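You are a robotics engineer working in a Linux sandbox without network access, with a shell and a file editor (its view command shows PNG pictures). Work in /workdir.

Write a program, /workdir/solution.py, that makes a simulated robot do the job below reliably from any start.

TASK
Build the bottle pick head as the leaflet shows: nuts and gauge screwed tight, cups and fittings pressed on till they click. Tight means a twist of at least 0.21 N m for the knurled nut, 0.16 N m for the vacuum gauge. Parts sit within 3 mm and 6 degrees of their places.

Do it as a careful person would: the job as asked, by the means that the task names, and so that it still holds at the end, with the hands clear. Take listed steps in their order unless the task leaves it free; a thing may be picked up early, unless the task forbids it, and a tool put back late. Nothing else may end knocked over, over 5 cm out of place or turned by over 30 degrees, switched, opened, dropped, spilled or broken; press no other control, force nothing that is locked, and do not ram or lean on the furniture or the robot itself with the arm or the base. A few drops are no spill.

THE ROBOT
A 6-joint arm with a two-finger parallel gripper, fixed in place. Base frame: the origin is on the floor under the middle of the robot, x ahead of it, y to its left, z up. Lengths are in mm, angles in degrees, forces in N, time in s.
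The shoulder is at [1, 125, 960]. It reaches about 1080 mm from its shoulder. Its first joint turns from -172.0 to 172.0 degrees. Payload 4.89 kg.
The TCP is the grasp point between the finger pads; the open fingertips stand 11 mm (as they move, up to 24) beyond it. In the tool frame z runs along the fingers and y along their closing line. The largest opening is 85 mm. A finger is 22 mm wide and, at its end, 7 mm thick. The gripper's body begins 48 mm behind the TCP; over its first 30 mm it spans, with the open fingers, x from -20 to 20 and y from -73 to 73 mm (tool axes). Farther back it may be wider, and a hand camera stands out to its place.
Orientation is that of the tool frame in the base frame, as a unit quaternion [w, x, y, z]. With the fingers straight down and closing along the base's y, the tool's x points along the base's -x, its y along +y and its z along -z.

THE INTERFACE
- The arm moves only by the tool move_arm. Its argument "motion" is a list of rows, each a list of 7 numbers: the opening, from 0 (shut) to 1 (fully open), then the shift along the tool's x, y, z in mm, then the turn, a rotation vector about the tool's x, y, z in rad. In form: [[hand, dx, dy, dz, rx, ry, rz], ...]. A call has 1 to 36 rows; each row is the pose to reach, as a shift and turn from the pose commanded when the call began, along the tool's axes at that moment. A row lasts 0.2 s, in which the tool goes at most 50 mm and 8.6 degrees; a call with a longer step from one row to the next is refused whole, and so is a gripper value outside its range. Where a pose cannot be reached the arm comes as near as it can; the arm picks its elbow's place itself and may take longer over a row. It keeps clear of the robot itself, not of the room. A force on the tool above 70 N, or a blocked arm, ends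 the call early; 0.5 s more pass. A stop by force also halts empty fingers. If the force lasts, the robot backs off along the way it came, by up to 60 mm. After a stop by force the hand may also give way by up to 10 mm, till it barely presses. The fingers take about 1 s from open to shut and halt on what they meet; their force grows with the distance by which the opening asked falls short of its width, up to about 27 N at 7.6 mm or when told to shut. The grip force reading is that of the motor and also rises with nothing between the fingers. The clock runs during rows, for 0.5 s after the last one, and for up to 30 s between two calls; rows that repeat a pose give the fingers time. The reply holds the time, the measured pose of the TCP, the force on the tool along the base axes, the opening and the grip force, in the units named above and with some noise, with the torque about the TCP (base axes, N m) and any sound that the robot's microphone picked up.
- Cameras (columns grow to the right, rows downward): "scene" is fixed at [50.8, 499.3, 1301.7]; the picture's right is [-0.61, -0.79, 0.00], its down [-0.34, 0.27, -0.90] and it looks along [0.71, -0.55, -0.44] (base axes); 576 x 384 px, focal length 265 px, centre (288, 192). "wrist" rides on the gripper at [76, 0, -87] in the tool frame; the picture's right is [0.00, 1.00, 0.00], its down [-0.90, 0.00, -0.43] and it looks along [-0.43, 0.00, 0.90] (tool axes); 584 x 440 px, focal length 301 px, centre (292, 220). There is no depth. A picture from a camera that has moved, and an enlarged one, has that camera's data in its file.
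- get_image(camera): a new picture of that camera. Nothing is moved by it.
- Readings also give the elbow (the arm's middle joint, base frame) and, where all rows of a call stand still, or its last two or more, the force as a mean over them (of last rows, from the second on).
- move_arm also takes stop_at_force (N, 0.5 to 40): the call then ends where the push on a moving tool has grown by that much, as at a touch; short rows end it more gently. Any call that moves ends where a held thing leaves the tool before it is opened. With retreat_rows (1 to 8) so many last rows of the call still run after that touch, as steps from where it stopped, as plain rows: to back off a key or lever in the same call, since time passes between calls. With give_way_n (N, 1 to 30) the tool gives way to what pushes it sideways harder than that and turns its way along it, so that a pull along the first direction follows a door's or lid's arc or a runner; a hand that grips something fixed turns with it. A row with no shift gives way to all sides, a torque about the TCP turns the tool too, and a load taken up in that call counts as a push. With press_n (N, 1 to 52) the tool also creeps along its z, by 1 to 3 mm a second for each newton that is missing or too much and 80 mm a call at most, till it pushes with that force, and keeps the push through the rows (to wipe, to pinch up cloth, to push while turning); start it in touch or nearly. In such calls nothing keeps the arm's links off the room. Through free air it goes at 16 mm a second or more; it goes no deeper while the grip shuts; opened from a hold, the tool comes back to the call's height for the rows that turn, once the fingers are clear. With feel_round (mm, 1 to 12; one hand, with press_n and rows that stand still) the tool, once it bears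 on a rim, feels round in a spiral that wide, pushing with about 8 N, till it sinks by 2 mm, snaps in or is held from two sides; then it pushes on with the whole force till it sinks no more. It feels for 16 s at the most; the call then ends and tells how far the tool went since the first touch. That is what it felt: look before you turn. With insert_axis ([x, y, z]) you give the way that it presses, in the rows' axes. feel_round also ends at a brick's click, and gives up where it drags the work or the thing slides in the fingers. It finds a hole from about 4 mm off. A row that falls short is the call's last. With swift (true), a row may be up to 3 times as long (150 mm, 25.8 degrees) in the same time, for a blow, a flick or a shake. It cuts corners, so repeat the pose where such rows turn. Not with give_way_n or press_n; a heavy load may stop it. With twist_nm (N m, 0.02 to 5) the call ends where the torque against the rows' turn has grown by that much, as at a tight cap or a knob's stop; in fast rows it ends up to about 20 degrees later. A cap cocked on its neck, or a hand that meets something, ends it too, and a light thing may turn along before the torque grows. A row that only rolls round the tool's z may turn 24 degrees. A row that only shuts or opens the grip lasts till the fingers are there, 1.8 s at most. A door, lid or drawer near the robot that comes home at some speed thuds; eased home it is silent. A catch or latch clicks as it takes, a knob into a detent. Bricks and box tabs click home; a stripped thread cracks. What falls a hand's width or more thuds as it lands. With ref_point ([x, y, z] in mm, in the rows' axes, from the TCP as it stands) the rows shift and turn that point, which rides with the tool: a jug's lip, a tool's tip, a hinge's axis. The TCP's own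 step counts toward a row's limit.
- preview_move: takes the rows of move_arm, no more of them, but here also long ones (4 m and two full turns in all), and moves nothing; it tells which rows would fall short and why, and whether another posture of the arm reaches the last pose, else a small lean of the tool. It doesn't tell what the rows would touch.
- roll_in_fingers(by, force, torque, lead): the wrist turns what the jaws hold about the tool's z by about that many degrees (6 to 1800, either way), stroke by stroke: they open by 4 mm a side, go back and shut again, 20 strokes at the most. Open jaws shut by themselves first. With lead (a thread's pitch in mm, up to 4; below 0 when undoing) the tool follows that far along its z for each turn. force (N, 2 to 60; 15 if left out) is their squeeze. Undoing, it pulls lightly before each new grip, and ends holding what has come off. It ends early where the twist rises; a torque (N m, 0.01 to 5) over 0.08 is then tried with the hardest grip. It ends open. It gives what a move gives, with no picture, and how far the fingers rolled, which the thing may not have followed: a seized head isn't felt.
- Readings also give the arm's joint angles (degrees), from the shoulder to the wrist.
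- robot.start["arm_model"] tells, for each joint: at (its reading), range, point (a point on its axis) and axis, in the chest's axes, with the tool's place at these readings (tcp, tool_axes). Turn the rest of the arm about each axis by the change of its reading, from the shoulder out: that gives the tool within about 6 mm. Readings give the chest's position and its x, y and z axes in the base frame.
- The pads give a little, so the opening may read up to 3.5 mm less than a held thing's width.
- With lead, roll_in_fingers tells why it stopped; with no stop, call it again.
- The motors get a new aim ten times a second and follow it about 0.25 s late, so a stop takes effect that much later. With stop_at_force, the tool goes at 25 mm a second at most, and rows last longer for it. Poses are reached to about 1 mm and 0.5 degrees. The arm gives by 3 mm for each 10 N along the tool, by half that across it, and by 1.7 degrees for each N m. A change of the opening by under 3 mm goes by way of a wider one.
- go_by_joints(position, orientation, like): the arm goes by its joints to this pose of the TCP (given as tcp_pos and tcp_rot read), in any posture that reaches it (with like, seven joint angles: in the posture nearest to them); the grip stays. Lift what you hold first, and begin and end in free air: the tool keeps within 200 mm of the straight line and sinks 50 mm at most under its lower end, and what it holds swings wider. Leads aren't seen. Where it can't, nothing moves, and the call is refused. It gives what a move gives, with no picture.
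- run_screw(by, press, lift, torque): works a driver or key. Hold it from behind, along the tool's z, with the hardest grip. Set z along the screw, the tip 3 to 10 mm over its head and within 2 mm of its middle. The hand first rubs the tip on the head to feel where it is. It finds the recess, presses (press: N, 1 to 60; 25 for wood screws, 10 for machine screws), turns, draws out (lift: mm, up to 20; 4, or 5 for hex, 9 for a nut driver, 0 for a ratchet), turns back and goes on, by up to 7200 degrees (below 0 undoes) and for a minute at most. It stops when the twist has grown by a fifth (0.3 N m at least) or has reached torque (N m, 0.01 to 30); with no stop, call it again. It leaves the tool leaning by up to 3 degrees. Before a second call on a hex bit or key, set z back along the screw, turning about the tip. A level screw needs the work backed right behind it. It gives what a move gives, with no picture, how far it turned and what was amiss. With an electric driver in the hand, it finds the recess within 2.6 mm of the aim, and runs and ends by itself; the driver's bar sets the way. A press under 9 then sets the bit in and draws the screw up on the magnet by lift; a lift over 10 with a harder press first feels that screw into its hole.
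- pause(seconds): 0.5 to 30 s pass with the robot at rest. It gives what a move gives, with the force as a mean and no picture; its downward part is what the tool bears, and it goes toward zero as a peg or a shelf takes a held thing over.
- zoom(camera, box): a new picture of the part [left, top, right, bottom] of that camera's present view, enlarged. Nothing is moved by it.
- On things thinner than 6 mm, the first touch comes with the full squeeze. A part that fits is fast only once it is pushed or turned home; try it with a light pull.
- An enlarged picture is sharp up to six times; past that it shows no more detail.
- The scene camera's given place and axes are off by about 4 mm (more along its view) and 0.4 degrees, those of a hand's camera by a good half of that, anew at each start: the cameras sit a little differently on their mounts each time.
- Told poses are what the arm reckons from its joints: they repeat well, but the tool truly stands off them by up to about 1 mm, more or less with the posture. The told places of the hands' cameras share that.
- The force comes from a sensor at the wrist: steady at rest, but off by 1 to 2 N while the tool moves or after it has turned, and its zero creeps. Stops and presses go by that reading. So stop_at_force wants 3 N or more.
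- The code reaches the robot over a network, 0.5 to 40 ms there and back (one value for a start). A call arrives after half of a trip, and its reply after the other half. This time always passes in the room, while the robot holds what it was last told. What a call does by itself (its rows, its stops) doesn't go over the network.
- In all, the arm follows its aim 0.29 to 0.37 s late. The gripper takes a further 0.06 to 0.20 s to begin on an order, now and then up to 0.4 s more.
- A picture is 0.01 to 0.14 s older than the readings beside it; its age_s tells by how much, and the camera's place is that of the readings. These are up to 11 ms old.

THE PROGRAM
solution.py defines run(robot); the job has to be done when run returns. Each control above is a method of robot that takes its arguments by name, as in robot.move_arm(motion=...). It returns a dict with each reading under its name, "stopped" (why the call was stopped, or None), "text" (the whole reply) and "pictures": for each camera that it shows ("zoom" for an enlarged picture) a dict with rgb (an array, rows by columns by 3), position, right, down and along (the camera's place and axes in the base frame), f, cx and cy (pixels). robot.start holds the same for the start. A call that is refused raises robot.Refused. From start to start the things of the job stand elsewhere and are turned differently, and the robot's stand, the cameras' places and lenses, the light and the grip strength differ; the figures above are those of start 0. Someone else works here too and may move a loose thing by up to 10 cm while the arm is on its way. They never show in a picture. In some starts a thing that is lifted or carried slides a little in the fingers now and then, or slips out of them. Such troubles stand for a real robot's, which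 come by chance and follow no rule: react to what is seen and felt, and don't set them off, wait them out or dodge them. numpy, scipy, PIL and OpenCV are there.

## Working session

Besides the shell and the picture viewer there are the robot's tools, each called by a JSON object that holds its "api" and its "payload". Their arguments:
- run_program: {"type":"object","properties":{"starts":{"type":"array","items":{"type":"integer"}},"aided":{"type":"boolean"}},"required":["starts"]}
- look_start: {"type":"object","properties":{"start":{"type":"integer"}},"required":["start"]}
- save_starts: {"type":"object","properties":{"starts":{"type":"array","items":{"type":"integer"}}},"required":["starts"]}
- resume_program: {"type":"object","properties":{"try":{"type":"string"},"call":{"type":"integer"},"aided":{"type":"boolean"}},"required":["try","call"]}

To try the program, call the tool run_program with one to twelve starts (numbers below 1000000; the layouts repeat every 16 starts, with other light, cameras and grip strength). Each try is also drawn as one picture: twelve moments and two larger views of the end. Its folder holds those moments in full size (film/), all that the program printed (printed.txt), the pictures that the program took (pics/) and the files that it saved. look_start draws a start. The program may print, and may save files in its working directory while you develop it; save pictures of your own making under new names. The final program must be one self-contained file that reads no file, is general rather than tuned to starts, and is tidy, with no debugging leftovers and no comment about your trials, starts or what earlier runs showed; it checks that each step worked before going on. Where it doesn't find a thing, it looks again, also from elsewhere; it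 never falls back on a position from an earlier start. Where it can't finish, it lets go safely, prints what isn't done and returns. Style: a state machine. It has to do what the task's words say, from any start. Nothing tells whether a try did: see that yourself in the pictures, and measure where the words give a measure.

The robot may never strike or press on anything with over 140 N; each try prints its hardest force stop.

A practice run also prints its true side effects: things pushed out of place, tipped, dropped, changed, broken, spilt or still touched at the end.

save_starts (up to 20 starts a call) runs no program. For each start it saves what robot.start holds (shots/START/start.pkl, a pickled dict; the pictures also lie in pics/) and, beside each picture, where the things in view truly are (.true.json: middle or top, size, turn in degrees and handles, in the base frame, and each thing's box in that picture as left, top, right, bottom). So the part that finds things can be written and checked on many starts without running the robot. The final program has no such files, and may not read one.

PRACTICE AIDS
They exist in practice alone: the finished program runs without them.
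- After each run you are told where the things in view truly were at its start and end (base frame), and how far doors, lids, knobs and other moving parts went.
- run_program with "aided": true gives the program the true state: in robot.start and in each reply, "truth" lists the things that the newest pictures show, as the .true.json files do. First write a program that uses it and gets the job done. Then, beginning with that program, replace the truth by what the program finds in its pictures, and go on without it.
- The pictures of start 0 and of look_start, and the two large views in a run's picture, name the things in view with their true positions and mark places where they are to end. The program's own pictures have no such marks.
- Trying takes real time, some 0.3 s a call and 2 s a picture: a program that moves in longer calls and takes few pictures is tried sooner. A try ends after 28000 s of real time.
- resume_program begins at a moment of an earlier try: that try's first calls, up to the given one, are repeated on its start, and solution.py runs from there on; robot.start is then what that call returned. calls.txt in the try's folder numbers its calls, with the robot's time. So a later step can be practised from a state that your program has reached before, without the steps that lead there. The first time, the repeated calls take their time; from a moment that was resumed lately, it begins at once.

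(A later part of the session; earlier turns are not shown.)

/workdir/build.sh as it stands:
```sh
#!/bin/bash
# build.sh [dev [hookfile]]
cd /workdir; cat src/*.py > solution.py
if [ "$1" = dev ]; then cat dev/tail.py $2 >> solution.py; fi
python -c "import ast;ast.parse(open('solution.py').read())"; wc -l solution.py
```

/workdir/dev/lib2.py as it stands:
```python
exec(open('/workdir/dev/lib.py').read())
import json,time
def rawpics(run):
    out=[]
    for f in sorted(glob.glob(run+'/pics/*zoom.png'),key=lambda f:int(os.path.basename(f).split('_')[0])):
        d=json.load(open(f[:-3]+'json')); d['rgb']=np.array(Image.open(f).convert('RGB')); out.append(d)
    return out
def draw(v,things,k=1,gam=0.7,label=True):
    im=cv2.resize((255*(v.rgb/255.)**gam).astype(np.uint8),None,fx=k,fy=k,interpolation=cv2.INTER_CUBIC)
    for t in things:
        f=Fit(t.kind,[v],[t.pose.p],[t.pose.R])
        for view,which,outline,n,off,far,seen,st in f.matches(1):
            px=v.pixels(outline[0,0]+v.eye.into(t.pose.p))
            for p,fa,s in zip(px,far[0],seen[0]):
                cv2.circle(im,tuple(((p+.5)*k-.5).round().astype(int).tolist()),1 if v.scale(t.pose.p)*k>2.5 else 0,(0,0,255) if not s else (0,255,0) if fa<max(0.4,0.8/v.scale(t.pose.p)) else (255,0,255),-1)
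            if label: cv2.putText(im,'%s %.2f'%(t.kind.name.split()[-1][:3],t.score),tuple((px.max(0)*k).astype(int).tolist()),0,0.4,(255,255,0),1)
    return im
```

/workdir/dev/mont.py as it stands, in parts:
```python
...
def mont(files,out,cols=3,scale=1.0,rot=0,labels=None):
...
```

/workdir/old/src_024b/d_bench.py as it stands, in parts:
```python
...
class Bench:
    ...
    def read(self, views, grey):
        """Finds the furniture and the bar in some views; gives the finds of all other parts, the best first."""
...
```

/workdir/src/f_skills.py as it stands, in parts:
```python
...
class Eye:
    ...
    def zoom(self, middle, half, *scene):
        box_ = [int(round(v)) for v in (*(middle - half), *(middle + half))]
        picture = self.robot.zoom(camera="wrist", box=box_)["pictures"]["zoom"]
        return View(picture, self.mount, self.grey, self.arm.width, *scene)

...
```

```bash
cd /workdir && ./build.sh && cp solution.py old/solution_clean1.py && grep -nE "open\(|pickle|_say|_hook|truth" solution.py; grep -n "#" solution.py | cut -c1-140
```

```text
2104 solution.py
24:# ---------------------------------------------------------------- geometry
129:# --------------------------------------------------------------------- arm
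256:# ------------------------------------------------------------------ solids
377:# ------------------------------------------------------------------ things
392:    profile: list     # (radius, height) round the half section
393:    zone: tuple       # heights between which the pads may hold it
394:    width: float      # its width there
395:    rests: tuple      # tilts at which it lies still on a table
397:    painted: tuple = (-1, -1)  # the radius and the height beyond which it shows its colour
398:    rolls = range(0, 360, 15)  # turns about its axis that the planner tries
438:            if before @ normal > 0.3:  # a blunt corner shows only where it is the outline
472:    holes: list = ()   # (u, v, radius)
473:    pins: list = ()    # (u, v, radius, height)
533:# The manifold's frame has its origin at the gauge port; u points to the row of seats and v to the blue port.
589:# ---------------------------------------------------------------- pictures
734:# ---------------------------------------------------------- finding things
780:        if self.kind is STEM:  # where it lies it mirrors the table, and less of its outline shows
1011:# --------------------------------------------------------------- the bench
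1017:    pose: Pose           # of the part when it is let go
1018:    depth: float = 0.0   # how far it sinks after it could first touch
1019:    push: float = 0.0    # the force that sets it
1021:    thread: tuple = ()   # length, pitch and the twist to tighten it with
1170:# ------------------------------------------------------------- the planner
1182:    askew: bool = False  # the pads bear on its ends or rims, and it may turn as they close
1550:# -------------------------------------------------------------- the skills
1828:# ----------------------------------------------------------------- the job
1830:# Bearings at which the manifold is looked for.
1832:# Views that calibrate the camera: ring, yaw, slope, distance and angle off the fingers' line.
1835:# Views of the bench: u, v, yaw and slope.  The second round is for things that the first one missed.
1841:# The same for a search round a place.
1871:        self.seat = None    # the seat that is next to be filled
1872:        self.thing = None   # the part that is being dealt with
1873:        self.stance = None  # from where it is taken
1874:        self.goal = None    # the seat to which it goes, on the manifold or on the table
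1875:        self.aside = False  # whether it is only moved out of the way
1876:        self.scene = None   # the place where that part was last known to be
1884:            except Exception as trouble:  # whatever it is, the hand must be freed safely
```

{"api": "run_program", "payload": {"starts": [192,193,194,195,196,197,198,199]}}

```text
start 192: the program ran to its end; ended at 2023 s after 699 calls; force stops 0; side effects: none; picture: runs/034_start192/film.png
truly, at the start (base frame, mm): coil spring middle [603.0, 575.0, 752.0], turned -80.0 degrees; cup stem middle [803.0, 556.0, 790.0], turned -5.0 degrees; cup stem middle [798.0, 504.0, 790.0], turned -5.0 degrees; coil spring middle [884.0, 531.0, 752.0], turned 141.0 degrees; cup stem middle [793.0, 453.0, 790.0], turned -5.0 degrees; coil spring middle [675.0, 57.0, 752.0], turned 145.0 degrees; cup stem middle [788.0, 401.0, 790.0], turned -5.0 degrees; spacer sleeve middle [886.0, 465.0, 754.0], turned -27.0 degrees; spacer sleeve middle [715.0, 462.0, 772.0], turned 118.0 degrees; keeper bar middle [583.0, 189.0, 756.0], turned -95.0 degrees; suction cup middle [681.0, -302.0, 755.0], turned 72.0 degrees; suction cup middle [746.0, -283.0, 754.0], turned -23.0 degrees; suction cup middle [600.0, -193.0, 755.0], turned -8.0 degrees; suction cup middle [840.0, -249.0, 755.0], turned 38.0 degrees; knurled nut middle [557.0, 208.0, 750.0], turned 120.0 degrees; blue air fitting middle [656.0, 129.0, 758.0], turned 95.0 degrees
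truly, at the end (base frame, mm): coil spring middle [770.0, 72.0, 800.0], turned -108.0 degrees; cup stem middle [770.0, 72.0, 816.0], turned -34.0 degrees; coil spring middle [770.0, 177.0, 800.0], turned 62.0 degrees; cup stem middle [770.0, 124.0, 816.0], turned -20.0 degrees; coil spring middle [770.0, 124.0, 800.0], turned 80.0 degrees; cup stem middle [770.0, 176.0, 816.0], turned -20.0 degrees; coil spring middle [770.0, 229.0, 800.0], turned 159.0 degrees; cup stem middle [770.0, 229.0, 816.0], turned -11.0 degrees; spacer sleeve middle [770.0, 10.0, 806.0], turned 114.0 degrees; keeper bar middle [770.0, 151.0, 824.0], turned -90.0 degrees; suction cup middle [770.0, 72.0, 868.0], turned 163.0 degrees; suction cup middle [770.0, 124.0, 868.0], turned 102.0 degrees; suction cup middle [770.0, 176.0, 868.0], turned 98.0 degrees; suction cup middle [770.0, 229.0, 868.0], turned 37.0 degrees; knurled nut middle [770.0, 10.0, 835.0], turned 92.0 degrees; blue air fitting middle [720.0, 235.0, 799.0], turned 95.0 degrees
put: the cup stem slipped out of the fingers
put: the cup stem does not go home
The pick head is built.

start 193: the program ran to its end; ended at 1817 s after 608 calls; force stops 0; side effects: none; picture: runs/034_start193/film.png
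truly, at the start (base frame, mm): coil spring middle [563.0, 670.0, 752.0], turned -4.0 degrees; cup stem middle [471.0, 685.0, 790.0], turned 40.0 degrees; coil spring middle [479.0, 542.0, 770.0], turned 111.0 degrees; cup stem middle [505.0, 646.0, 790.0], turned 40.0 degrees; coil spring middle [267.0, 630.0, 752.0], turned -14.0 degrees; cup stem middle [538.0, 606.0, 790.0], turned 40.0 degrees; coil spring middle [427.0, 583.0, 770.0], turned 154.0 degrees; cup stem middle [571.0, 566.0, 790.0], turned 40.0 degrees; spacer sleeve middle [542.0, 507.0, 772.0], turned 98.0 degrees; spacer sleeve middle [556.0, 364.0, 774.0], turned -65.0 degrees; keeper bar middle [629.0, 273.0, 756.0], turned -46.0 degrees; suction cup middle [602.0, 163.0, 755.0], turned 60.0 degrees; suction cup middle [689.0, 143.0, 755.0], turned -63.0 degrees; suction cup middle [917.0, 251.0, 773.0], turned -114.0 degrees; suction cup middle [1050.0, 298.0, 755.0], turned -119.0 degrees; knurled nut middle [419.0, 352.0, 747.0], turned 171.0 degrees
truly, at the end (base frame, mm): coil spring middle [668.0, 421.0, 800.0], turned -19.0 degrees; cup stem middle [741.0, 347.0, 816.0], turned 40.0 degrees; coil spring middle [631.0, 459.0, 800.0], turned 95.0 degrees; cup stem middle [705.0, 384.0, 816.0], turned 39.0 degrees; coil spring middle [742.0, 348.0, 800.0], turned -59.0 degrees; cup stem middle [667.0, 421.0, 816.0], turned 40.0 degrees; coil spring middle [704.0, 384.0, 800.0], turned 160.0 degrees; cup stem middle [631.0, 459.0, 816.0], turned 37.0 degrees; spacer sleeve middle [587.0, 502.0, 806.0], turned -171.0 degrees; keeper bar middle [686.0, 402.0, 824.0], turned -45.0 degrees; suction cup middle [667.0, 421.0, 868.0], turned 75.0 degrees; suction cup middle [705.0, 384.0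, 868.0], turned -109.0 degrees; suction cup middle [631.0, 459.0, 868.0], turned -113.0 degrees; suction cup middle [741.0, 347.0, 868.0], turned -121.0 degrees; knurled nut middle [587.0, 502.0, 835.0], turned 161.0 degrees; blue air fitting middle [591.0, 428.0, 799.0], turned -157.0 degrees
pick: the coil spring seems to have moved
look: the coil spring is no longer where it was
The pick head is built.

start 194: the program ran to its end; ended at 1905 s after 639 calls; force stops 0; side effects: none; picture: runs/034_start194/film.png
truly, at the start (base frame, mm): coil spring middle [122.0, 649.0, 748.0], turned 67.0 degrees; cup stem middle [137.0, 936.0, 790.0], turned 45.0 degrees; coil spring middle [30.0, 713.0, 752.0], turned -175.0 degrees; cup stem middle [174.0, 900.0, 790.0], turned 45.0 degrees; coil spring middle [398.0, 730.0, 752.0], turned 19.0 degrees; cup stem middle [211.0, 863.0, 790.0], turned 45.0 degrees; coil spring middle [236.0, 950.0, 752.0], turned -116.0 degrees; cup stem middle [247.0, 826.0, 790.0], turned 45.0 degrees; spacer sleeve middle [1.0, 945.0, 754.0], turned 10.0 degrees; spacer sleeve middle [38.0, 986.0, 754.0], turned 3.0 degrees; keeper bar middle [262.0, 542.0, 756.0], turned -44.0 degrees; suction cup middle [303.0, 403.0, 755.0], turned -110.0 degrees; suction cup middle [702.0, 361.0, 755.0], turned -47.0 degrees; suction cup middle [455.0, 293.0, 755.0], turned -37.0 degrees; suction cup middle [397.0, 382.0, 755.0], turned -122.0 degrees; knurled nut middle [-38.0, 860.0, 747.0], turned -147.0 degrees
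truly, at the end (base frame, mm): coil spring middle [386.0, 632.0, 800.0], turned -135.0 degrees; cup stem middle [424.0, 595.0, 816.0], turned 13.0 degrees; coil spring middle [349.0, 669.0, 800.0], turned 170.0 degrees; cup stem middle [387.0, 632.0, 816.0], turned 15.0 degrees; coil spring middle [312.0, 706.0, 800.0], turned 18.0 degrees; cup stem middle [349.0, 669.0, 816.0], turned 30.0 degrees; coil spring middle [424.0, 595.0, 800.0], turned -125.0 degrees; cup stem middle [312.0, 706.0, 816.0], turned 45.0 degrees; spacer sleeve middle [467.0, 552.0, 806.0], turned -6.0 degrees; spacer sleeve middle [269.0, 750.0, 806.0], turned -26.0 degrees; keeper bar middle [368.0, 650.0, 824.0], turned -45.0 degrees; suction cup middle [349.0, 669.0, 868.0], turned -64.0 degrees; suction cup middle [424.0, 595.0, 868.0], turned 124.0 degrees; suction cup middle [387.0, 632.0, 868.0], turned 10.0 degrees; suction cup middle [312.0, 706.0, 868.0], turned -107.0 degrees; knurled nut middle [467.0, 551.0, 835.0], turned -171.0 degrees
The pick head is built.

start 195: the program ran to its end; ended at 1738 s after 588 calls; force stops 0; side effects: none; picture: runs/034_start195/film.png
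truly, at the start (base frame, mm): coil spring middle [479.0, -143.0, 752.0], turned 71.0 degrees; cup stem middle [590.0, 88.0, 790.0], turned 0.0 degrees; coil spring middle [361.0, -211.0, 752.0], turned -78.0 degrees; cup stem middle [590.0, 36.0, 790.0], turned 0.0 degrees; cup stem middle [590.0, -16.0, 790.0], turned 0.0 degrees; coil spring middle [636.0, 89.0, 752.0], turned 13.0 degrees; cup stem middle [590.0, -68.0, 790.0], turned 0.0 degrees; spacer sleeve middle [612.0, 150.0, 754.0], turned -142.0 degrees; spacer sleeve middle [391.0, -92.0, 754.0], turned -89.0 degrees; keeper bar middle [405.0, -300.0, 756.0], turned -90.0 degrees; suction cup middle [447.0, -431.0, 755.0], turned -157.0 degrees; suction cup middle [343.0, -499.0, 755.0], turned 117.0 degrees; suction cup middle [620.0, -749.0, 755.0], turned 120.0 degrees; suction cup middle [498.0, -517.0, 773.0], turned -102.0 degrees; knurled nut middle [460.0, 101.0, 765.0], turned -161.0 degrees; blue air fitting middle [644.0, -496.0, 758.0], turned 79.0 degrees
truly, at the end (base frame, mm): coil spring middle [570.0, -326.0, 800.0], turned 26.0 degrees; cup stem middle [570.0, -379.0, 816.0], turned 0.0 degrees; coil spring middle [570.0, -222.0, 800.0], turned -111.0 degrees; cup stem middle [570.0, -326.0, 816.0], turned -1.0 degrees; coil spring middle [570.0, -274.0, 800.0], turned -75.0 degrees; cup stem middle [570.0, -274.0, 816.0], turned 0.0 degrees; coil spring middle [570.0, -378.0, 800.0], turned -32.0 degrees; cup stem middle [570.0, -222.0, 816.0], turned 0.0 degrees; spacer sleeve middle [571.0, -160.0, 806.0], turned -171.0 degrees; spacer sleeve middle [570.0, -440.0, 806.0], turned -179.0 degrees; keeper bar middle [571.0, -301.0, 824.0], turned -90.0 degrees; suction cup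 middle [570.0, -274.0, 868.0], turned -142.0 degrees; suction cup middle [570.0, -326.0, 868.0], turned 117.0 degrees; suction cup middle [570.0, -379.0, 868.0], turned 90.0 degrees; suction cup middle [570.0, -222.0, 868.0], turned -11.0 degrees; knurled nut middle [570.0, -440.0, 835.0], turned 146.0 degrees
pick: the fingers did not close on the coil spring as they should
look: the coil spring is no longer where it was
The pick head is built.

start 196: the program ran to its end; ended at 1862 s after 610 calls; force stops 0; side effects: none; picture: runs/034_start196/film.png
truly, at the start (base frame, mm): coil spring middle [707.0, 504.0, 752.0], turned 61.0 degrees; cup stem middle [715.0, 438.0, 790.0], turned 10.0 degrees; coil spring middle [806.0, 413.0, 752.0], turned 162.0 degrees; cup stem middle [724.0, 387.0, 790.0], turned 10.0 degrees; coil spring middle [778.0, 269.0, 752.0], turned 84.0 degrees; cup stem middle [733.0, 335.0, 790.0], turned 10.0 degrees; coil spring middle [588.0, 134.0, 748.0], turned -87.0 degrees; cup stem middle [742.0, 284.0, 790.0], turned 10.0 degrees; spacer sleeve middle [830.0, 313.0, 754.0], turned -136.0 degrees; spacer sleeve middle [554.0, 504.0, 754.0], turned -145.0 degrees; keeper bar middle [555.0, 50.0, 756.0], turned -90.0 degrees; suction cup middle [575.0, -136.0, 756.0], turned 37.0 degrees; suction cup middle [610.0, 38.0, 755.0], turned 121.0 degrees; suction cup middle [696.0, -331.0, 773.0], turned 156.0 degrees; suction cup middle [818.0, -184.0, 755.0], turned -151.0 degrees; knurled nut middle [533.0, 442.0, 747.0], turned -142.0 degrees
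truly, at the end (base frame, mm): coil spring middle [720.0, -28.0, 800.0], turned 16.0 degrees; coil spring middle [720.0, 24.0, 800.0], turned 132.0 degrees; cup stem middle [720.0, 24.0, 816.0], turned -5.0 degrees; coil spring middle [720.0, 76.0, 800.0], turned 84.0 degrees; cup stem middle [720.0, 76.0, 816.0], turned -6.0 degrees; coil spring middle [720.0, 128.0, 800.0], turned 147.0 degrees; cup stem middle [720.0, 128.0, 816.0], turned 10.0 degrees; spacer sleeve middle [720.0, 190.0, 806.0], turned -136.0 degrees; spacer sleeve middle [720.0, -90.0, 806.0], turned -145.0 degrees; keeper bar middle [720.0, 50.0, 824.0], turned -90.0 degrees; suction cup middle [720.0, 24.0, 868.0], turned 27.0 degrees; suction cup middle [720.0, 76.0, 868.0], turned 166.0 degrees; suction cup middle [720.0, -28.0, 868.0], turned 111.0 degrees; suction cup middle [720.0, 128.0, 868.0], turned -150.0 degrees; knurled nut middle [720.0, -90.0, 835.0], turned -165.0 degrees; blue air fitting middle [670.0, 135.0, 799.0], turned -43.0 degrees
put: the coil spring sits badly in the fingers
The pick head is built.

start 197: the program ran to its end; ended at 1746 s after 581 calls; force stops 0; side effects: none; picture: runs/034_start197/film.png
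truly, at the start (base frame, mm): coil spring middle [783.0, 453.0, 752.0], turned -122.0 degrees; cup stem middle [723.0, 527.0, 790.0], turned -3.0 degrees; coil spring middle [659.0, 511.0, 770.0], turned 24.0 degrees; cup stem middle [720.0, 475.0, 790.0], turned -3.0 degrees; coil spring middle [534.0, 555.0, 752.0], turned 0.0 degrees; cup stem middle [717.0, 423.0, 790.0], turned -3.0 degrees; coil spring middle [462.0, 512.0, 752.0], turned 76.0 degrees; cup stem middle [715.0, 371.0, 790.0], turned -3.0 degrees; spacer sleeve middle [458.0, 367.0, 754.0], turned -15.0 degrees; spacer sleeve middle [649.0, 638.0, 754.0], turned 92.0 degrees; keeper bar middle [505.0, 200.0, 756.0], turned -90.0 degrees; suction cup middle [567.0, 149.0, 755.0], turned 168.0 degrees; suction cup middle [543.0, -83.0, 773.0], turned -150.0 degrees; suction cup middle [710.0, -113.0, 773.0], turned -55.0 degrees; suction cup middle [522.0, 15.0, 755.0], turned -117.0 degrees; knurled nut middle [786.0, 499.0, 747.0], turned 58.0 degrees
truly, at the end (base frame, mm): coil spring middle [670.0, 279.0, 800.0], turned -138.0 degrees; cup stem middle [670.0, 122.0, 816.0], turned -17.0 degrees; coil spring middle [670.0, 226.0, 800.0], turned -36.0 degrees; cup stem middle [670.0, 174.0, 816.0], turned -17.0 degrees; coil spring middle [671.0, 122.0, 800.0], turned -29.0 degrees; cup stem middle [670.0, 226.0, 816.0], turned -17.0 degrees; coil spring middle [670.0, 174.0, 800.0], turned 30.0 degrees; cup stem middle [670.0, 278.0, 816.0], turned -3.0 degrees; spacer sleeve middle [670.0, 60.0, 806.0], turned -16.0 degrees; spacer sleeve middle [671.0, 340.0, 806.0], turned 107.0 degrees; keeper bar middle [670.0, 200.0, 824.0], turned -90.0 degrees; suction cup middle [670.0,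 226.0, 868.0], turned -106.0 degrees; suction cup middle [670.0, 122.0, 868.0], turned -104.0 degrees; suction cup middle [670.0, 278.0, 868.0], turned -40.0 degrees; suction cup middle [670.0, 174.0, 868.0], turned -73.0 degrees; knurled nut middle [670.0, 60.0, 835.0], turned 45.0 degrees
The pick head is built.

start 198: the program ran to its end; ended at 1754 s after 581 calls; force stops 0; side effects: none; picture: runs/034_start198/film.png
truly, at the start (base frame, mm): coil spring middle [658.0, 589.0, 752.0], turned -171.0 degrees; cup stem middle [740.0, 538.0, 790.0], turned 0.0 degrees; cup stem middle [740.0, 486.0, 790.0], turned 0.0 degrees; cup stem middle [740.0, 434.0, 790.0], turned 0.0 degrees; cup stem middle [740.0, 382.0, 790.0], turned 0.0 degrees; spacer sleeve middle [634.0, 501.0, 772.0], turned 13.0 degrees; spacer sleeve middle [569.0, 602.0, 754.0], turned 105.0 degrees; keeper bar middle [555.0, 150.0, 756.0], turned -90.0 degrees; suction cup middle [531.0, -106.0, 755.0], turned 73.0 degrees; suction cup middle [551.0, -173.0, 755.0], turned 155.0 degrees; suction cup middle [731.0, -29.0, 756.0], turned -3.0 degrees; suction cup middle [776.0, 105.0, 755.0], turned 134.0 degrees; knurled nut middle [491.0, 208.0, 747.0], turned 121.0 degrees; blue air fitting middle [612.0, 191.0, 758.0], turned -176.0 degrees; knurled nut middle [736.0, 612.0, 747.0], turned 147.0 degrees; red air fitting middle [793.0, -31.0, 758.0], turned 39.0 degrees
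truly, at the end (base frame, mm): coil spring middle [720.0, 72.0, 800.0], turned 114.0 degrees; cup stem middle [720.0, 72.0, 816.0], turned -15.0 degrees; coil spring middle [721.0, 123.0, 800.0], turned -78.0 degrees; cup stem middle [720.0, 124.0, 816.0], turned -13.0 degrees; coil spring middle [720.0, 176.0, 800.0], turned 82.0 degrees; cup stem middle [720.0, 176.0, 816.0], turned -15.0 degrees; coil spring middle [720.0, 229.0, 800.0], turned 9.0 degrees; cup stem middle [720.0, 228.0, 816.0], turned -13.0 degrees; spacer sleeve middle [720.0, 10.0, 806.0], turned 105.0 degrees; keeper bar middle [720.0, 150.0, 824.0], turned -90.0 degrees; suction cup middle [720.0, 124.0, 868.0], turned 119.0 degrees; suction cup middle [720.0, 72.0, 868.0], turned -115.0 degrees; suction cup middle [720.0, 228.0, 868.0], turned -102.0 degrees; suction cup middle [720.0, 176.0, 868.0], turned 165.0 degrees; knurled nut middle [720.0, 290.0, 835.0], turned 112.0 degrees; blue air fitting middle [670.0, 235.0, 799.0], turned -175.0 degrees
The pick head is built.

start 199: the program ran to its end; ended at 1776 s after 607 calls; force stops 0; side effects: none; picture: runs/034_start199/film.png
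truly, at the start (base frame, mm): coil spring middle [274.0, 528.0, 752.0], turned 61.0 degrees; cup stem middle [279.0, 834.0, 790.0], turned 40.0 degrees; coil spring middle [313.0, 891.0, 752.0], turned 46.0 degrees; cup stem middle [313.0, 794.0, 790.0], turned 40.0 degrees; cup stem middle [346.0, 754.0, 790.0], turned 40.0 degrees; coil spring middle [218.0, 555.0, 752.0], turned -42.0 degrees; cup stem middle [379.0, 715.0, 790.0], turned 40.0 degrees; spacer sleeve middle [456.0, 709.0, 754.0], turned -74.0 degrees; spacer sleeve middle [412.0, 680.0, 754.0], turned -33.0 degrees; keeper bar middle [428.0, 428.0, 756.0], turned -45.0 degrees; suction cup middle [797.0, 438.0, 755.0], turned 164.0 degrees; suction cup middle [661.0, 275.0, 773.0], turned 130.0 degrees; suction cup middle [585.0, 323.0, 755.0], turned -153.0 degrees; suction cup middle [646.0, 168.0, 755.0], turned 53.0 degrees; knurled nut middle [317.0, 668.0, 765.0], turned -98.0 degrees; blue air fitting middle [715.0, 462.0, 758.0], turned -148.0 degrees
truly, at the end (base frame, mm): coil spring middle [526.0, 564.0, 800.0], turned 60.0 degrees; coil spring middle [600.0, 489.0, 800.0], turned 15.0 degrees; cup stem middle [563.0, 526.0, 816.0], turned 25.0 degrees; coil spring middle [489.0, 600.0, 800.0], turned 110.0 degrees; cup stem middle [526.0, 563.0, 816.0], turned 25.0 degrees; coil spring middle [563.0, 527.0, 800.0], turned -73.0 degrees; cup stem middle [489.0, 600.0, 816.0], turned 40.0 degrees; spacer sleeve middle [644.0, 446.0, 806.0], turned -73.0 degrees; spacer sleeve middle [445.0, 644.0, 806.0], turned -122.0 degrees; keeper bar middle [545.0, 544.0, 824.0], turned -45.0 degrees; suction cup middle [526.0, 563.0, 868.0], turned -106.0 degrees; suction cup middle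 [563.0, 526.0, 868.0], turned 114.0 degrees; suction cup middle [489.0, 600.0, 868.0], turned -153.0 degrees; suction cup middle [600.0, 489.0, 868.0], turned -79.0 degrees; knurled nut middle [445.0, 643.0, 835.0], turned -120.0 degrees; blue air fitting middle [449.0, 569.0, 799.0], turned -148.0 degrees
pick: the coil spring seems to have moved
look: the coil spring is no longer where it was
The pick head is built.
```

```bash
cd /workdir; ls runs/034_start192 runs/034_start192/film; tail -22 runs/034_start192/calls.txt | cut -c1-220; ls runs/034_start192/pics | tail -5
```

```text
runs/034_start192:
calls.txt
film
film.png
pics
printed.txt
solution.py

runs/034_start192/film:
00_0s.png
01_49s.png
02_124s.png
03_210s.png
04_297s.png
05_463s.png
06_651s.png
07_943s.png
08_1163s.png
09_1458s.png
10_1705s.png
11_2023s.png
678 1937.5 s move_arm
679 1943.8 s roll_in_fingers
680 1946.3 s move_arm
681 1952.6 s roll_in_fingers
682 1955.1 s move_arm
683 1961.7 s roll_in_fingers
684 1964.2 s move_arm
685 1970.8 s roll_in_fingers
686 1973.3 s move_arm
687 1980.3 s roll_in_fingers
688 1982.7 s move_arm
689 1989.4 s roll_in_fingers
690 1991.8 s move_arm
691 2005.8 s roll_in_fingers
692 2007.1 s move_arm
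693 2008.7 s move_arm
694 2011.4 s move_arm
695 2011.4 s zoom
696 2016.1 s move_arm
697 2016.1 s zoom
698 2019.3 s move_arm
699 2023.4 s move_arm
691_zoom.png
757_zoom.json
757_zoom.png
759_zoom.json
759_zoom.png
```

View /workdir/runs/034_start192/film.png

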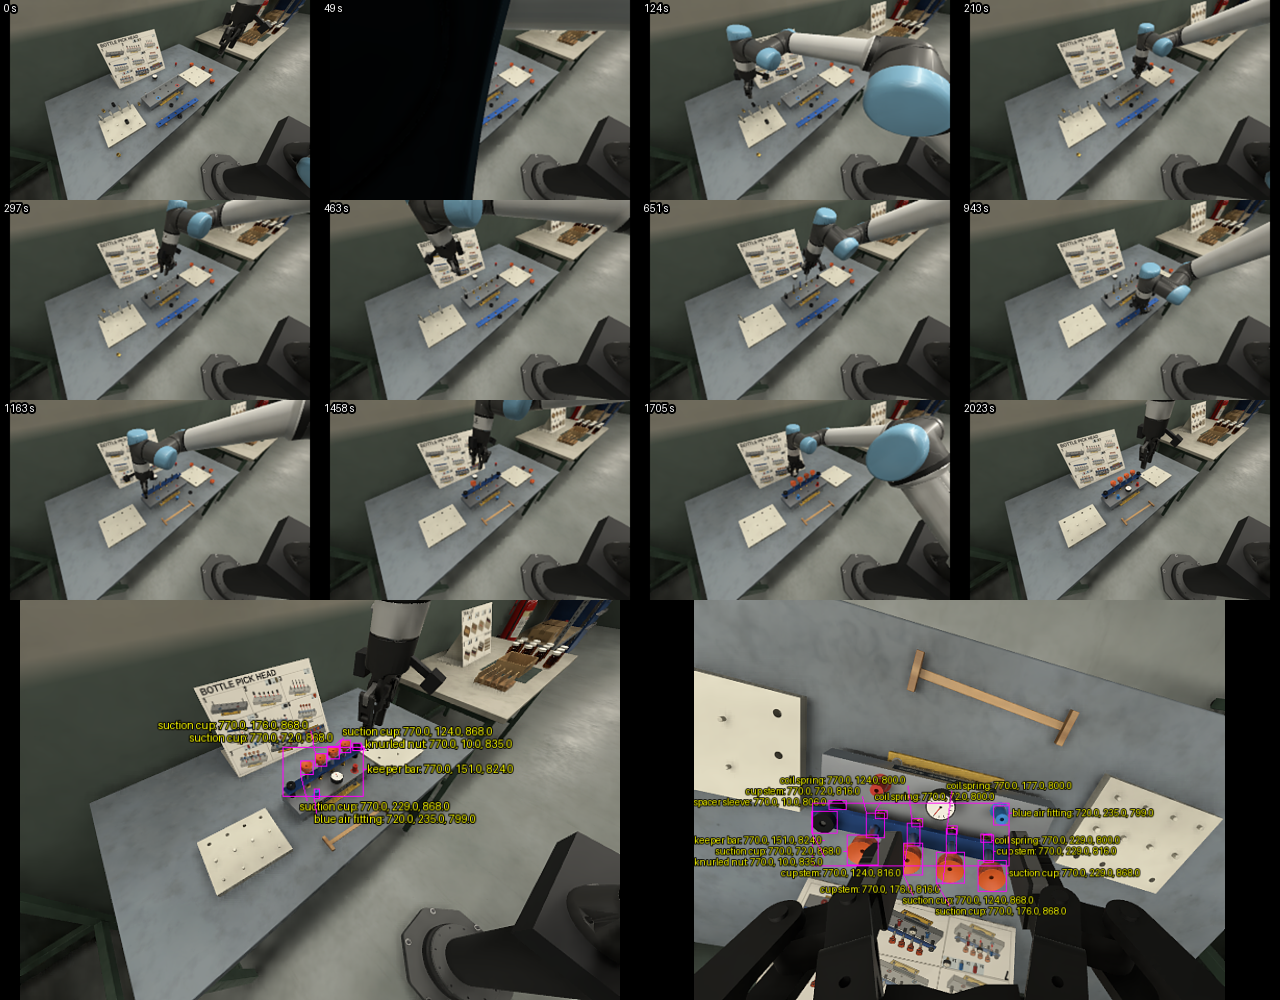

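{"api": "run_program", "payload": {"starts": [200,201,202,203,204,205,206,207]}}

```text
start 200: the program ran to its end; ended at 1957 s after 641 calls; force stops 0; side effects: none; picture: runs/035_start200/film.png
truly, at the start (base frame, mm): coil spring middle [765.0, 534.0, 752.0], turned -169.0 degrees; cup stem middle [799.0, 445.0, 790.0], turned 0.0 degrees; coil spring middle [724.0, 530.0, 752.0], turned 22.0 degrees; cup stem middle [800.0, 393.0, 790.0], turned 0.0 degrees; coil spring middle [587.0, 153.0, 748.0], turned -92.0 degrees; cup stem middle [800.0, 341.0, 790.0], turned 0.0 degrees; coil spring middle [627.0, 430.0, 752.0], turned 32.0 degrees; cup stem middle [800.0, 289.0, 790.0], turned 0.0 degrees; spacer sleeve middle [662.0, 104.0, 749.0], turned -85.0 degrees; spacer sleeve middle [584.0, 478.0, 754.0], turned 166.0 degrees; keeper bar middle [611.0, 20.0, 756.0], turned -92.0 degrees; suction cup middle [539.0, -7.0, 755.0], turned 89.0 degrees; suction cup middle [844.0, -368.0, 755.0], turned 2.0 degrees; suction cup middle [752.0, -410.0, 755.0], turned -65.0 degrees; suction cup middle [673.0, -96.0, 755.0], turned 83.0 degrees; knurled nut middle [877.0, 358.0, 747.0], turned -105.0 degrees
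truly, at the end (base frame, mm): coil spring middle [770.0, -28.0, 800.0], turned 146.0 degrees; cup stem middle [770.0, -28.0, 816.0], turned -15.0 degrees; coil spring middle [770.0, 24.0, 800.0], turned -23.0 degrees; cup stem middle [770.0, 24.0, 816.0], turned -15.0 degrees; coil spring middle [770.0, 128.0, 800.0], turned -132.0 degrees; cup stem middle [770.0, 76.0, 816.0], turned -15.0 degrees; coil spring middle [770.0, 76.0, 800.0], turned 2.0 degrees; cup stem middle [770.0, 129.0, 816.0], turned 1.0 degrees; spacer sleeve middle [770.0, 190.0, 806.0], turned -82.0 degrees; spacer sleeve middle [771.0, -90.0, 806.0], turned 165.0 degrees; keeper bar middle [770.0, 50.0, 824.0], turned -90.0 degrees; suction cup middle [770.0, 76.0, 868.0], turned -145.0 degrees; suction cup middle [770.0, 24.0, 868.0], turned -58.0 degrees; suction cup middle [770.0, -28.0, 868.0], turned -65.0 degrees; suction cup middle [770.0, 129.0, 868.0], turned -103.0 degrees; knurled nut middle [770.0, -90.0, 835.0], turned -135.0 degrees
put: the coil spring sits badly in the fingers
pick: the suction cup seems to have moved
look: the suction cup is no longer where it was
The pick head is built.

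start 201: the program ran to its end; ended at 1826 s after 609 calls; force stops 0; side effects: none; picture: runs/035_start201/film.png
truly, at the start (base frame, mm): coil spring middle [752.0, 511.0, 752.0], turned -102.0 degrees; cup stem middle [690.0, 536.0, 790.0], turned 0.0 degrees; coil spring middle [735.0, 392.0, 752.0], turned 125.0 degrees; cup stem middle [690.0, 484.0, 790.0], turned 0.0 degrees; coil spring middle [562.0, 492.0, 770.0], turned 30.0 degrees; cup stem middle [690.0, 432.0, 790.0], turned 0.0 degrees; spacer sleeve middle [569.0, 359.0, 754.0], turned 67.0 degrees; keeper bar middle [482.0, 286.0, 756.0], turned -96.0 degrees; suction cup middle [744.0, 149.0, 755.0], turned -84.0 degrees; suction cup middle [599.0, -91.0, 773.0], turned 72.0 degrees; suction cup middle [499.0, -170.0, 755.0], turned 82.0 degrees; suction cup middle [470.0, -97.0, 755.0], turned 19.0 degrees; knurled nut middle [566.0, 154.0, 747.0], turned 55.0 degrees; red air fitting middle [487.0, 90.0, 758.0], turned 180.0 degrees; vacuum gauge middle [753.0, 46.0, 759.0], turned -166.0 degrees; keeper rest middle [482.0, 286.0, 746.0], turned -96.0 degrees
truly, at the end (base frame, mm): coil spring middle [670.0, 121.0, 800.0], turned 130.0 degrees; cup stem middle [670.0, 122.0, 816.0], turned -1.0 degrees; coil spring middle [670.0, 174.0, 800.0], turned -132.0 degrees; cup stem middle [670.0, 174.0, 816.0], turned -15.0 degrees; coil spring middle [670.0, 278.0, 800.0], turned 140.0 degrees; cup stem middle [670.0, 226.0, 816.0], turned -15.0 degrees; coil spring middle [670.0, 227.0, 800.0], turned 90.0 degrees; cup stem middle [670.0, 278.0, 816.0], turned 1.0 degrees; spacer sleeve middle [671.0, 340.0, 806.0], turned 82.0 degrees; spacer sleeve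 middle [670.0, 61.0, 806.0], turned 44.0 degrees; keeper bar middle [670.0, 200.0, 824.0], turned -90.0 degrees; suction cup middle [670.0, 226.0, 868.0], turned -39.0 degrees; suction cup middle [670.0, 278.0, 868.0], turned 72.0 degrees; suction cup middle [670.0, 122.0, 868.0], turned 111.0 degrees; suction cup middle [670.0, 174.0, 868.0], turned 53.0 degrees; knurled nut middle [670.0, 60.0, 835.0], turned -117.0 degrees
put: the suction cup slipped out of the fingers
The pick head is built.

start 202: the program ran to its end; ended at 1853 s after 630 calls; force stops 0; side effects: none; picture: runs/035_start202/film.png
truly, at the start (base frame, mm): coil spring middle [700.0, -345.0, 752.0], turned 151.0 degrees; cup stem middle [762.0, -213.0, 790.0], turned -45.0 degrees; coil spring middle [545.0, -271.0, 752.0], turned 45.0 degrees; cup stem middle [726.0, -250.0, 790.0], turned -45.0 degrees; coil spring middle [686.0, -424.0, 752.0], turned -67.0 degrees; cup stem middle [689.0, -287.0, 790.0], turned -45.0 degrees; coil spring middle [524.0, -197.0, 752.0], turned -97.0 degrees; cup stem middle [652.0, -324.0, 790.0], turned -45.0 degrees; spacer sleeve middle [600.0, -266.0, 772.0], turned -132.0 degrees; spacer sleeve middle [794.0, -278.0, 754.0], turned 165.0 degrees; keeper bar middle [351.0, -370.0, 756.0], turned -133.0 degrees; suction cup middle [369.0, -684.0, 755.0], turned 58.0 degrees; suction cup middle [289.0, -546.0, 755.0], turned -62.0 degrees; suction cup middle [174.0, -520.0, 755.0], turned -34.0 degrees; suction cup middle [405.0, -636.0, 755.0], turned 103.0 degrees; knurled nut middle [594.0, -478.0, 747.0], turned -60.0 degrees
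truly, at the end (base frame, mm): coil spring middle [456.0, -492.0, 800.0], turned 136.0 degrees; cup stem middle [418.0, -529.0, 816.0], turned -57.0 degrees; coil spring middle [492.0, -455.0, 800.0], turned -60.0 degrees; cup stem middle [455.0, -492.0, 816.0], turned -60.0 degrees; coil spring middle [529.0, -418.0, 800.0], turned -78.0 degrees; cup stem middle [492.0, -455.0, 816.0], turned -60.0 degrees; coil spring middle [419.0, -529.0, 800.0], turned -122.0 degrees; spacer sleeve middle [573.0, -374.0, 806.0], turned -165.0 degrees; spacer sleeve middle [375.0, -573.0, 806.0], turned 164.0 degrees; keeper bar middle [473.0, -474.0, 824.0], turned -135.0 degrees; suction cup middle [455.0, -492.0, 868.0], turned -2.0 degrees; suction cup middle [529.0, -418.0, 868.0], turned 43.0 degrees; suction cup middle [418.0, -529.0, 868.0], turned -55.0 degrees; suction cup middle [492.0, -455.0, 868.0], turned 87.0 degrees; knurled nut middle [573.0, -375.0, 835.0], turned -137.0 degrees; blue air fitting middle [499.0, -378.0, 799.0], turned 21.0 degrees
pick: the spacer sleeve seems to have moved
look: the spacer sleeve is no longer where it was
The pick head is built.

start 203: the program ran to its end; ended at 1805 s after 613 calls; force stops 0; side effects: none; picture: runs/035_start203/film.png
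truly, at the start (base frame, mm): coil spring middle [517.0, -55.0, 752.0], turned -19.0 degrees; cup stem middle [700.0, 109.0, 790.0], turned 0.0 degrees; coil spring middle [600.0, 186.0, 752.0], turned -145.0 degrees; cup stem middle [700.0, 57.0, 790.0], turned 0.0 degrees; cup stem middle [700.0, 5.0, 790.0], turned 0.0 degrees; cup stem middle [700.0, -47.0, 790.0], turned 0.0 degrees; spacer sleeve middle [583.0, -153.0, 754.0], turned 103.0 degrees; spacer sleeve middle [516.0, -93.0, 754.0], turned -128.0 degrees; keeper bar middle [530.0, -411.0, 756.0], turned -88.0 degrees; suction cup middle [578.0, -448.0, 756.0], turned -85.0 degrees; suction cup middle [550.0, -760.0, 755.0], turned 68.0 degrees; suction cup middle [457.0, -497.0, 755.0], turned -13.0 degrees; suction cup middle [608.0, -704.0, 773.0], turned -93.0 degrees; knurled nut middle [459.0, -330.0, 747.0], turned 102.0 degrees; blue air fitting middle [560.0, -638.0, 758.0], turned 14.0 degrees; knurled nut middle [765.0, 77.0, 747.0], turned 108.0 degrees
truly, at the end (base frame, mm): coil spring middle [670.0, -326.0, 800.0], turned -64.0 degrees; cup stem middle [670.0, -379.0, 816.0], turned 1.0 degrees; coil spring middle [670.0, -378.0, 800.0], turned 170.0 degrees; cup stem middle [670.0, -327.0, 816.0], turned 8.0 degrees; coil spring middle [670.0, -274.0, 800.0], turned -105.0 degrees; cup stem middle [670.0, -274.0, 816.0], turned -169.0 degrees; coil spring middle [670.0, -222.0, 800.0], turned 166.0 degrees; cup stem middle [670.0, -222.0, 816.0], turned 0.0 degrees; spacer sleeve middle [670.0, -159.0, 806.0], turned 103.0 degrees; spacer sleeve middle [670.0, -440.0, 806.0], turned -38.0 degrees; keeper bar middle [670.0, -300.0, 824.0], turned -90.0 degrees; suction cup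 middle [670.0, -222.0, 868.0], turned -146.0 degrees; suction cup middle [670.0, -379.0, 868.0], turned 54.0 degrees; suction cup middle [670.0, -274.0, 868.0], turned 2.0 degrees; suction cup middle [670.0, -327.0, 868.0], turned -79.0 degrees; knurled nut middle [670.0, -160.0, 835.0], turned 77.0 degrees
put: the cup stem slipped out of the fingers
The pick head is built.

start 204: the program ran to its end; ended at 1729 s after 582 calls; force stops 0; side effects: none; picture: runs/035_start204/film.png
truly, at the start (base frame, mm): coil spring middle [773.0, 311.0, 752.0], turned -139.0 degrees; cup stem middle [734.0, 580.0, 790.0], turned 1.0 degrees; cup stem middle [736.0, 528.0, 790.0], turned 1.0 degrees; coil spring middle [579.0, 303.0, 772.0], turned -145.0 degrees; cup stem middle [737.0, 476.0, 790.0], turned 1.0 degrees; coil spring middle [579.0, 203.0, 772.0], turned 41.0 degrees; cup stem middle [738.0, 424.0, 790.0], turned 1.0 degrees; spacer sleeve middle [799.0, 428.0, 754.0], turned -94.0 degrees; spacer sleeve middle [600.0, 583.0, 772.0], turned -87.0 degrees; keeper bar middle [578.0, 209.0, 756.0], turned -84.0 degrees; suction cup middle [512.0, 15.0, 755.0], turned 62.0 degrees; suction cup middle [722.0, -34.0, 773.0], turned -92.0 degrees; suction cup middle [879.0, -84.0, 755.0], turned -80.0 degrees; suction cup middle [657.0, -133.0, 773.0], turned 119.0 degrees; knurled nut middle [531.0, 404.0, 747.0], turned -69.0 degrees; blue air fitting middle [666.0, -297.0, 758.0], turned -24.0 degrees
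truly, at the end (base frame, mm): coil spring middle [720.0, 124.0, 800.0], turned -155.0 degrees; cup stem middle [720.0, 72.0, 816.0], turned -31.0 degrees; coil spring middle [720.0, 176.0, 800.0], turned 16.0 degrees; cup stem middle [720.0, 123.0, 816.0], turned -14.0 degrees; coil spring middle [720.0, 72.0, 800.0], turned -161.0 degrees; cup stem middle [720.0, 176.0, 816.0], turned -14.0 degrees; coil spring middle [719.0, 228.0, 800.0], turned 58.0 degrees; cup stem middle [720.0, 228.0, 816.0], turned -13.0 degrees; spacer sleeve middle [720.0, 10.0, 806.0], turned -58.0 degrees; keeper bar middle [719.0, 150.0, 824.0], turned -90.0 degrees; suction cup middle [720.0, 176.0, 868.0], turned 106.0 degrees; suction cup middle [720.0, 228.0, 868.0], turned -2.0 degrees; suction cup middle [720.0, 123.0, 868.0], turned 147.0 degrees; suction cup middle [720.0, 72.0, 868.0], turned 165.0 degrees; knurled nut middle [720.0, 10.0, 835.0], turned -92.0 degrees; blue air fitting middle [670.0, 235.0, 799.0], turned -24.0 degrees
The pick head is built.

start 205: the program ran to its end; ended at 1848 s after 631 calls; force stops 0; side effects: none; picture: runs/035_start205/film.png
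truly, at the start (base frame, mm): coil spring middle [643.0, 181.0, 752.0], turned 18.0 degrees; cup stem middle [830.0, 487.0, 790.0], turned -1.0 degrees; coil spring middle [657.0, 550.0, 752.0], turned -40.0 degrees; cup stem middle [829.0, 435.0, 790.0], turned -1.0 degrees; coil spring middle [732.0, 387.0, 770.0], turned 179.0 degrees; cup stem middle [828.0, 383.0, 790.0], turned -1.0 degrees; coil spring middle [571.0, 339.0, 752.0], turned -57.0 degrees; cup stem middle [827.0, 331.0, 790.0], turned -1.0 degrees; spacer sleeve middle [620.0, 424.0, 754.0], turned -98.0 degrees; spacer sleeve middle [887.0, 226.0, 754.0], turned -66.0 degrees; keeper bar middle [596.0, 123.0, 756.0], turned -91.0 degrees; suction cup middle [631.0, -90.0, 755.0], turned 27.0 degrees; suction cup middle [851.0, 38.0, 755.0], turned -116.0 degrees; suction cup middle [627.0, 29.0, 756.0], turned 97.0 degrees; suction cup middle [779.0, -354.0, 755.0], turned -103.0 degrees; knurled nut middle [847.0, 284.0, 747.0], turned -115.0 degrees
truly, at the end (base frame, mm): coil spring middle [769.0, 178.0, 800.0], turned 17.0 degrees; cup stem middle [770.0, 22.0, 816.0], turned -32.0 degrees; coil spring middle [770.0, 21.0, 800.0], turned -86.0 degrees; cup stem middle [770.0, 74.0, 816.0], turned -16.0 degrees; coil spring middle [770.0, 126.0, 800.0], turned 164.0 degrees; cup stem middle [770.0, 126.0, 816.0], turned -16.0 degrees; coil spring middle [770.0, 74.0, 800.0], turned -72.0 degrees; cup stem middle [770.0, 179.0, 816.0], turned -16.0 degrees; spacer sleeve middle [771.0, -40.0, 806.0], turned -99.0 degrees; keeper bar middle [770.0, 100.0, 824.0], turned -90.0 degrees; suction cup middle [771.0, 74.0, 868.0], turned 102.0 degrees; suction cup middle [770.0, 179.0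, 868.0], turned -146.0 degrees; suction cup middle [770.0, 126.0, 868.0], turned -162.0 degrees; suction cup middle [770.0, 22.0, 868.0], turned -117.0 degrees; knurled nut middle [770.0, 240.0, 835.0], turned 136.0 degrees; blue air fitting middle [720.0, 185.0, 799.0], turned 174.0 degrees
The pick head is built.

start 206: the program ran to its end; ended at 1672 s after 563 calls; force stops 0; side effects: none; picture: runs/035_start206/film.png
truly, at the start (base frame, mm): coil spring middle [572.0, 486.0, 752.0], turned 112.0 degrees; cup stem middle [801.0, 486.0, 790.0], turned 13.0 degrees; coil spring middle [524.0, 444.0, 752.0], turned 114.0 degrees; cup stem middle [812.0, 435.0, 790.0], turned 13.0 degrees; coil spring middle [482.0, 104.0, 752.0], turned -10.0 degrees; cup stem middle [824.0, 384.0, 790.0], turned 13.0 degrees; coil spring middle [624.0, 527.0, 752.0], turned 178.0 degrees; cup stem middle [835.0, 333.0, 790.0], turned 13.0 degrees; spacer sleeve middle [820.0, 157.0, 754.0], turned -79.0 degrees; spacer sleeve middle [668.0, 367.0, 754.0], turned 179.0 degrees; keeper bar middle [540.0, 59.0, 756.0], turned -90.0 degrees; suction cup middle [615.0, -416.0, 755.0], turned -76.0 degrees; suction cup middle [630.0, -277.0, 755.0], turned 113.0 degrees; suction cup middle [839.0, -199.0, 773.0], turned -180.0 degrees; suction cup middle [523.0, -273.0, 755.0], turned -128.0 degrees; knurled nut middle [695.0, 505.0, 747.0], turned 109.0 degrees
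truly, at the end (base frame, mm): coil spring middle [720.0, 24.0, 800.0], turned 66.0 degrees; coil spring middle [720.0, 76.0, 800.0], turned 84.0 degrees; cup stem middle [720.0, 24.0, 816.0], turned -2.0 degrees; coil spring middle [720.0, 128.0, 800.0], turned -10.0 degrees; cup stem middle [720.0, 76.0, 816.0], turned -3.0 degrees; coil spring middle [720.0, -28.0, 800.0], turned 133.0 degrees; cup stem middle [720.0, 128.0, 816.0], turned -2.0 degrees; spacer sleeve middle [720.0, 190.0, 806.0], turned -79.0 degrees; spacer sleeve middle [720.0, -90.0, 806.0], turned 162.0 degrees; keeper bar middle [720.0, 49.0, 824.0], turned -90.0 degrees; suction cup middle [720.0, -29.0, 868.0], turned -77.0 degrees; suction cup middle [720.0, 76.0, 868.0], turned 173.0 degrees; suction cup middle [720.0, 128.0, 868.0], turned -167.0 degrees; suction cup middle [720.0, 24.0, 868.0], turned -128.0 degrees; knurled nut middle [720.0, -90.0, 835.0], turned 155.0 degrees; blue air fitting middle [670.0, 135.0, 799.0], turned 60.0 degrees
The pick head is built.

start 207: the program ran to its end; ended at 1972 s after 680 calls; force stops 0; side effects: none; picture: runs/035_start207/film.png
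truly, at the start (base frame, mm): coil spring middle [656.0, 631.0, 752.0], turned 97.0 degrees; cup stem middle [658.0, 553.0, 790.0], turned 7.0 degrees; coil spring middle [467.0, 237.0, 748.0], turned -89.0 degrees; cup stem middle [665.0, 501.0, 790.0], turned 7.0 degrees; coil spring middle [746.0, 532.0, 752.0], turned 140.0 degrees; cup stem middle [672.0, 450.0, 790.0], turned 7.0 degrees; coil spring middle [781.0, 404.0, 752.0], turned -105.0 degrees; cup stem middle [678.0, 398.0, 790.0], turned 7.0 degrees; spacer sleeve middle [774.0, 472.0, 754.0], turned 26.0 degrees; spacer sleeve middle [715.0, 299.0, 754.0], turned 168.0 degrees; keeper bar middle [505.0, 150.0, 756.0], turned -90.0 degrees; suction cup middle [463.0, 26.0, 755.0], turned 158.0 degrees; suction cup middle [634.0, -71.0, 773.0], turned -81.0 degrees; suction cup middle [748.0, -60.0, 755.0], turned -55.0 degrees; suction cup middle [784.0, -185.0, 755.0], turned -68.0 degrees; knurled nut middle [524.0, 319.0, 752.0], turned -43.0 degrees
truly, at the end (base frame, mm): coil spring middle [671.0, 71.0, 800.0], turned 51.0 degrees; cup stem middle [670.0, 71.0, 816.0], turned -22.0 degrees; coil spring middle [670.0, 228.0, 800.0], turned -120.0 degrees; cup stem middle [670.0, 124.0, 816.0], turned -8.0 degrees; coil spring middle [670.0, 124.0, 800.0], turned 110.0 degrees; cup stem middle [670.0, 177.0, 816.0], turned -7.0 degrees; coil spring middle [670.0, 176.0, 800.0], turned -120.0 degrees; cup stem middle [670.0, 228.0, 816.0], turned -7.0 degrees; spacer sleeve middle [670.0, 10.0, 806.0], turned 25.0 degrees; keeper bar middle [669.0, 150.0, 824.0], turned -90.0 degrees; suction cup middle [670.0, 177.0, 868.0], turned -156.0 degrees; suction cup middle [670.0, 228.0,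 868.0], turned -81.0 degrees; suction cup middle [670.0, 124.0, 868.0], turned -11.0 degrees; suction cup middle [670.0, 71.0, 868.0], turned 148.0 degrees; knurled nut middle [670.0, 10.0, 835.0], turned 159.0 degrees; blue air fitting middle [620.0, 235.0, 799.0], turned 148.0 degrees
pick: the coil spring seems to have moved
look: the coil spring is no longer where it was
put: the blue air fitting slipped out of the fingers
The pick head is built.
```

```bash
cd /workdir; cat > tmp/t90.py <<'EOF'
exec(open('/workdir/dev/lib2.py').read())
dirs=sorted(glob.glob('runs/03[45]_start*'))
ends=[np.array(Image.open(d+'/film.png').convert('RGB'))[715:925,780:1130] for d in dirs]
mont(ends,'/workdir/tmp/ends.png',4,1.0,labels=[d[-3:] for d in dirs])
for half in (0,1):
    ims=[];labels=[]
    for d in dirs[8*half:8*half+8]:
        calls=[l.split()[-1] for l in open(d+'/calls.txt') if l[0].isdigit()]
        fs=sorted(glob.glob(d+'/pics/*zoom.png'),key=lambda f:int(os.path.basename(f).split('_')[0]))
        zs=[i for i,c in enumerate(calls) if c=='zoom']; assert len(zs)==len(fs)
        after=[k for k in range(1,len(zs)) if 'roll_in_fingers' in calls[zs[k-1]:zs[k]]]
        print(d,[calls[zs[k-1]:zs[k]].count('roll_in_fingers') for k in after])
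        g=after[-1]
        for k in [after[0]+1,after[1]+1,g-13,g-7,g+1]:
            im=np.array(Image.open(fs[k]).convert('RGB')); ims.append((255*(im/255.)**.7).astype(np.uint8)); labels.append(d[-3:])
    mont(ims,'/workdir/tmp/close%d.png'%half,5,0.42,labels=labels)
EOF
python tmp/t90.py
```

```text
runs/034_start192 [4, 4, 29]
runs/034_start193 [4, 4, 30]
runs/034_start194 [4, 4, 29]
runs/034_start195 [4, 4, 29]
runs/034_start196 [4, 4, 29]
runs/034_start197 [4, 4, 29]
runs/034_start198 [4, 4, 29]
runs/034_start199 [4, 4, 29]
runs/035_start200 [4, 4, 29]
runs/035_start201 [4, 4, 29]
runs/035_start202 [4, 3, 1, 29]
runs/035_start203 [4, 4, 29]
runs/035_start204 [4, 4, 29]
runs/035_start205 [4, 4, 29]
runs/035_start206 [4, 4, 29]
runs/035_start207 [4, 4, 29]
```

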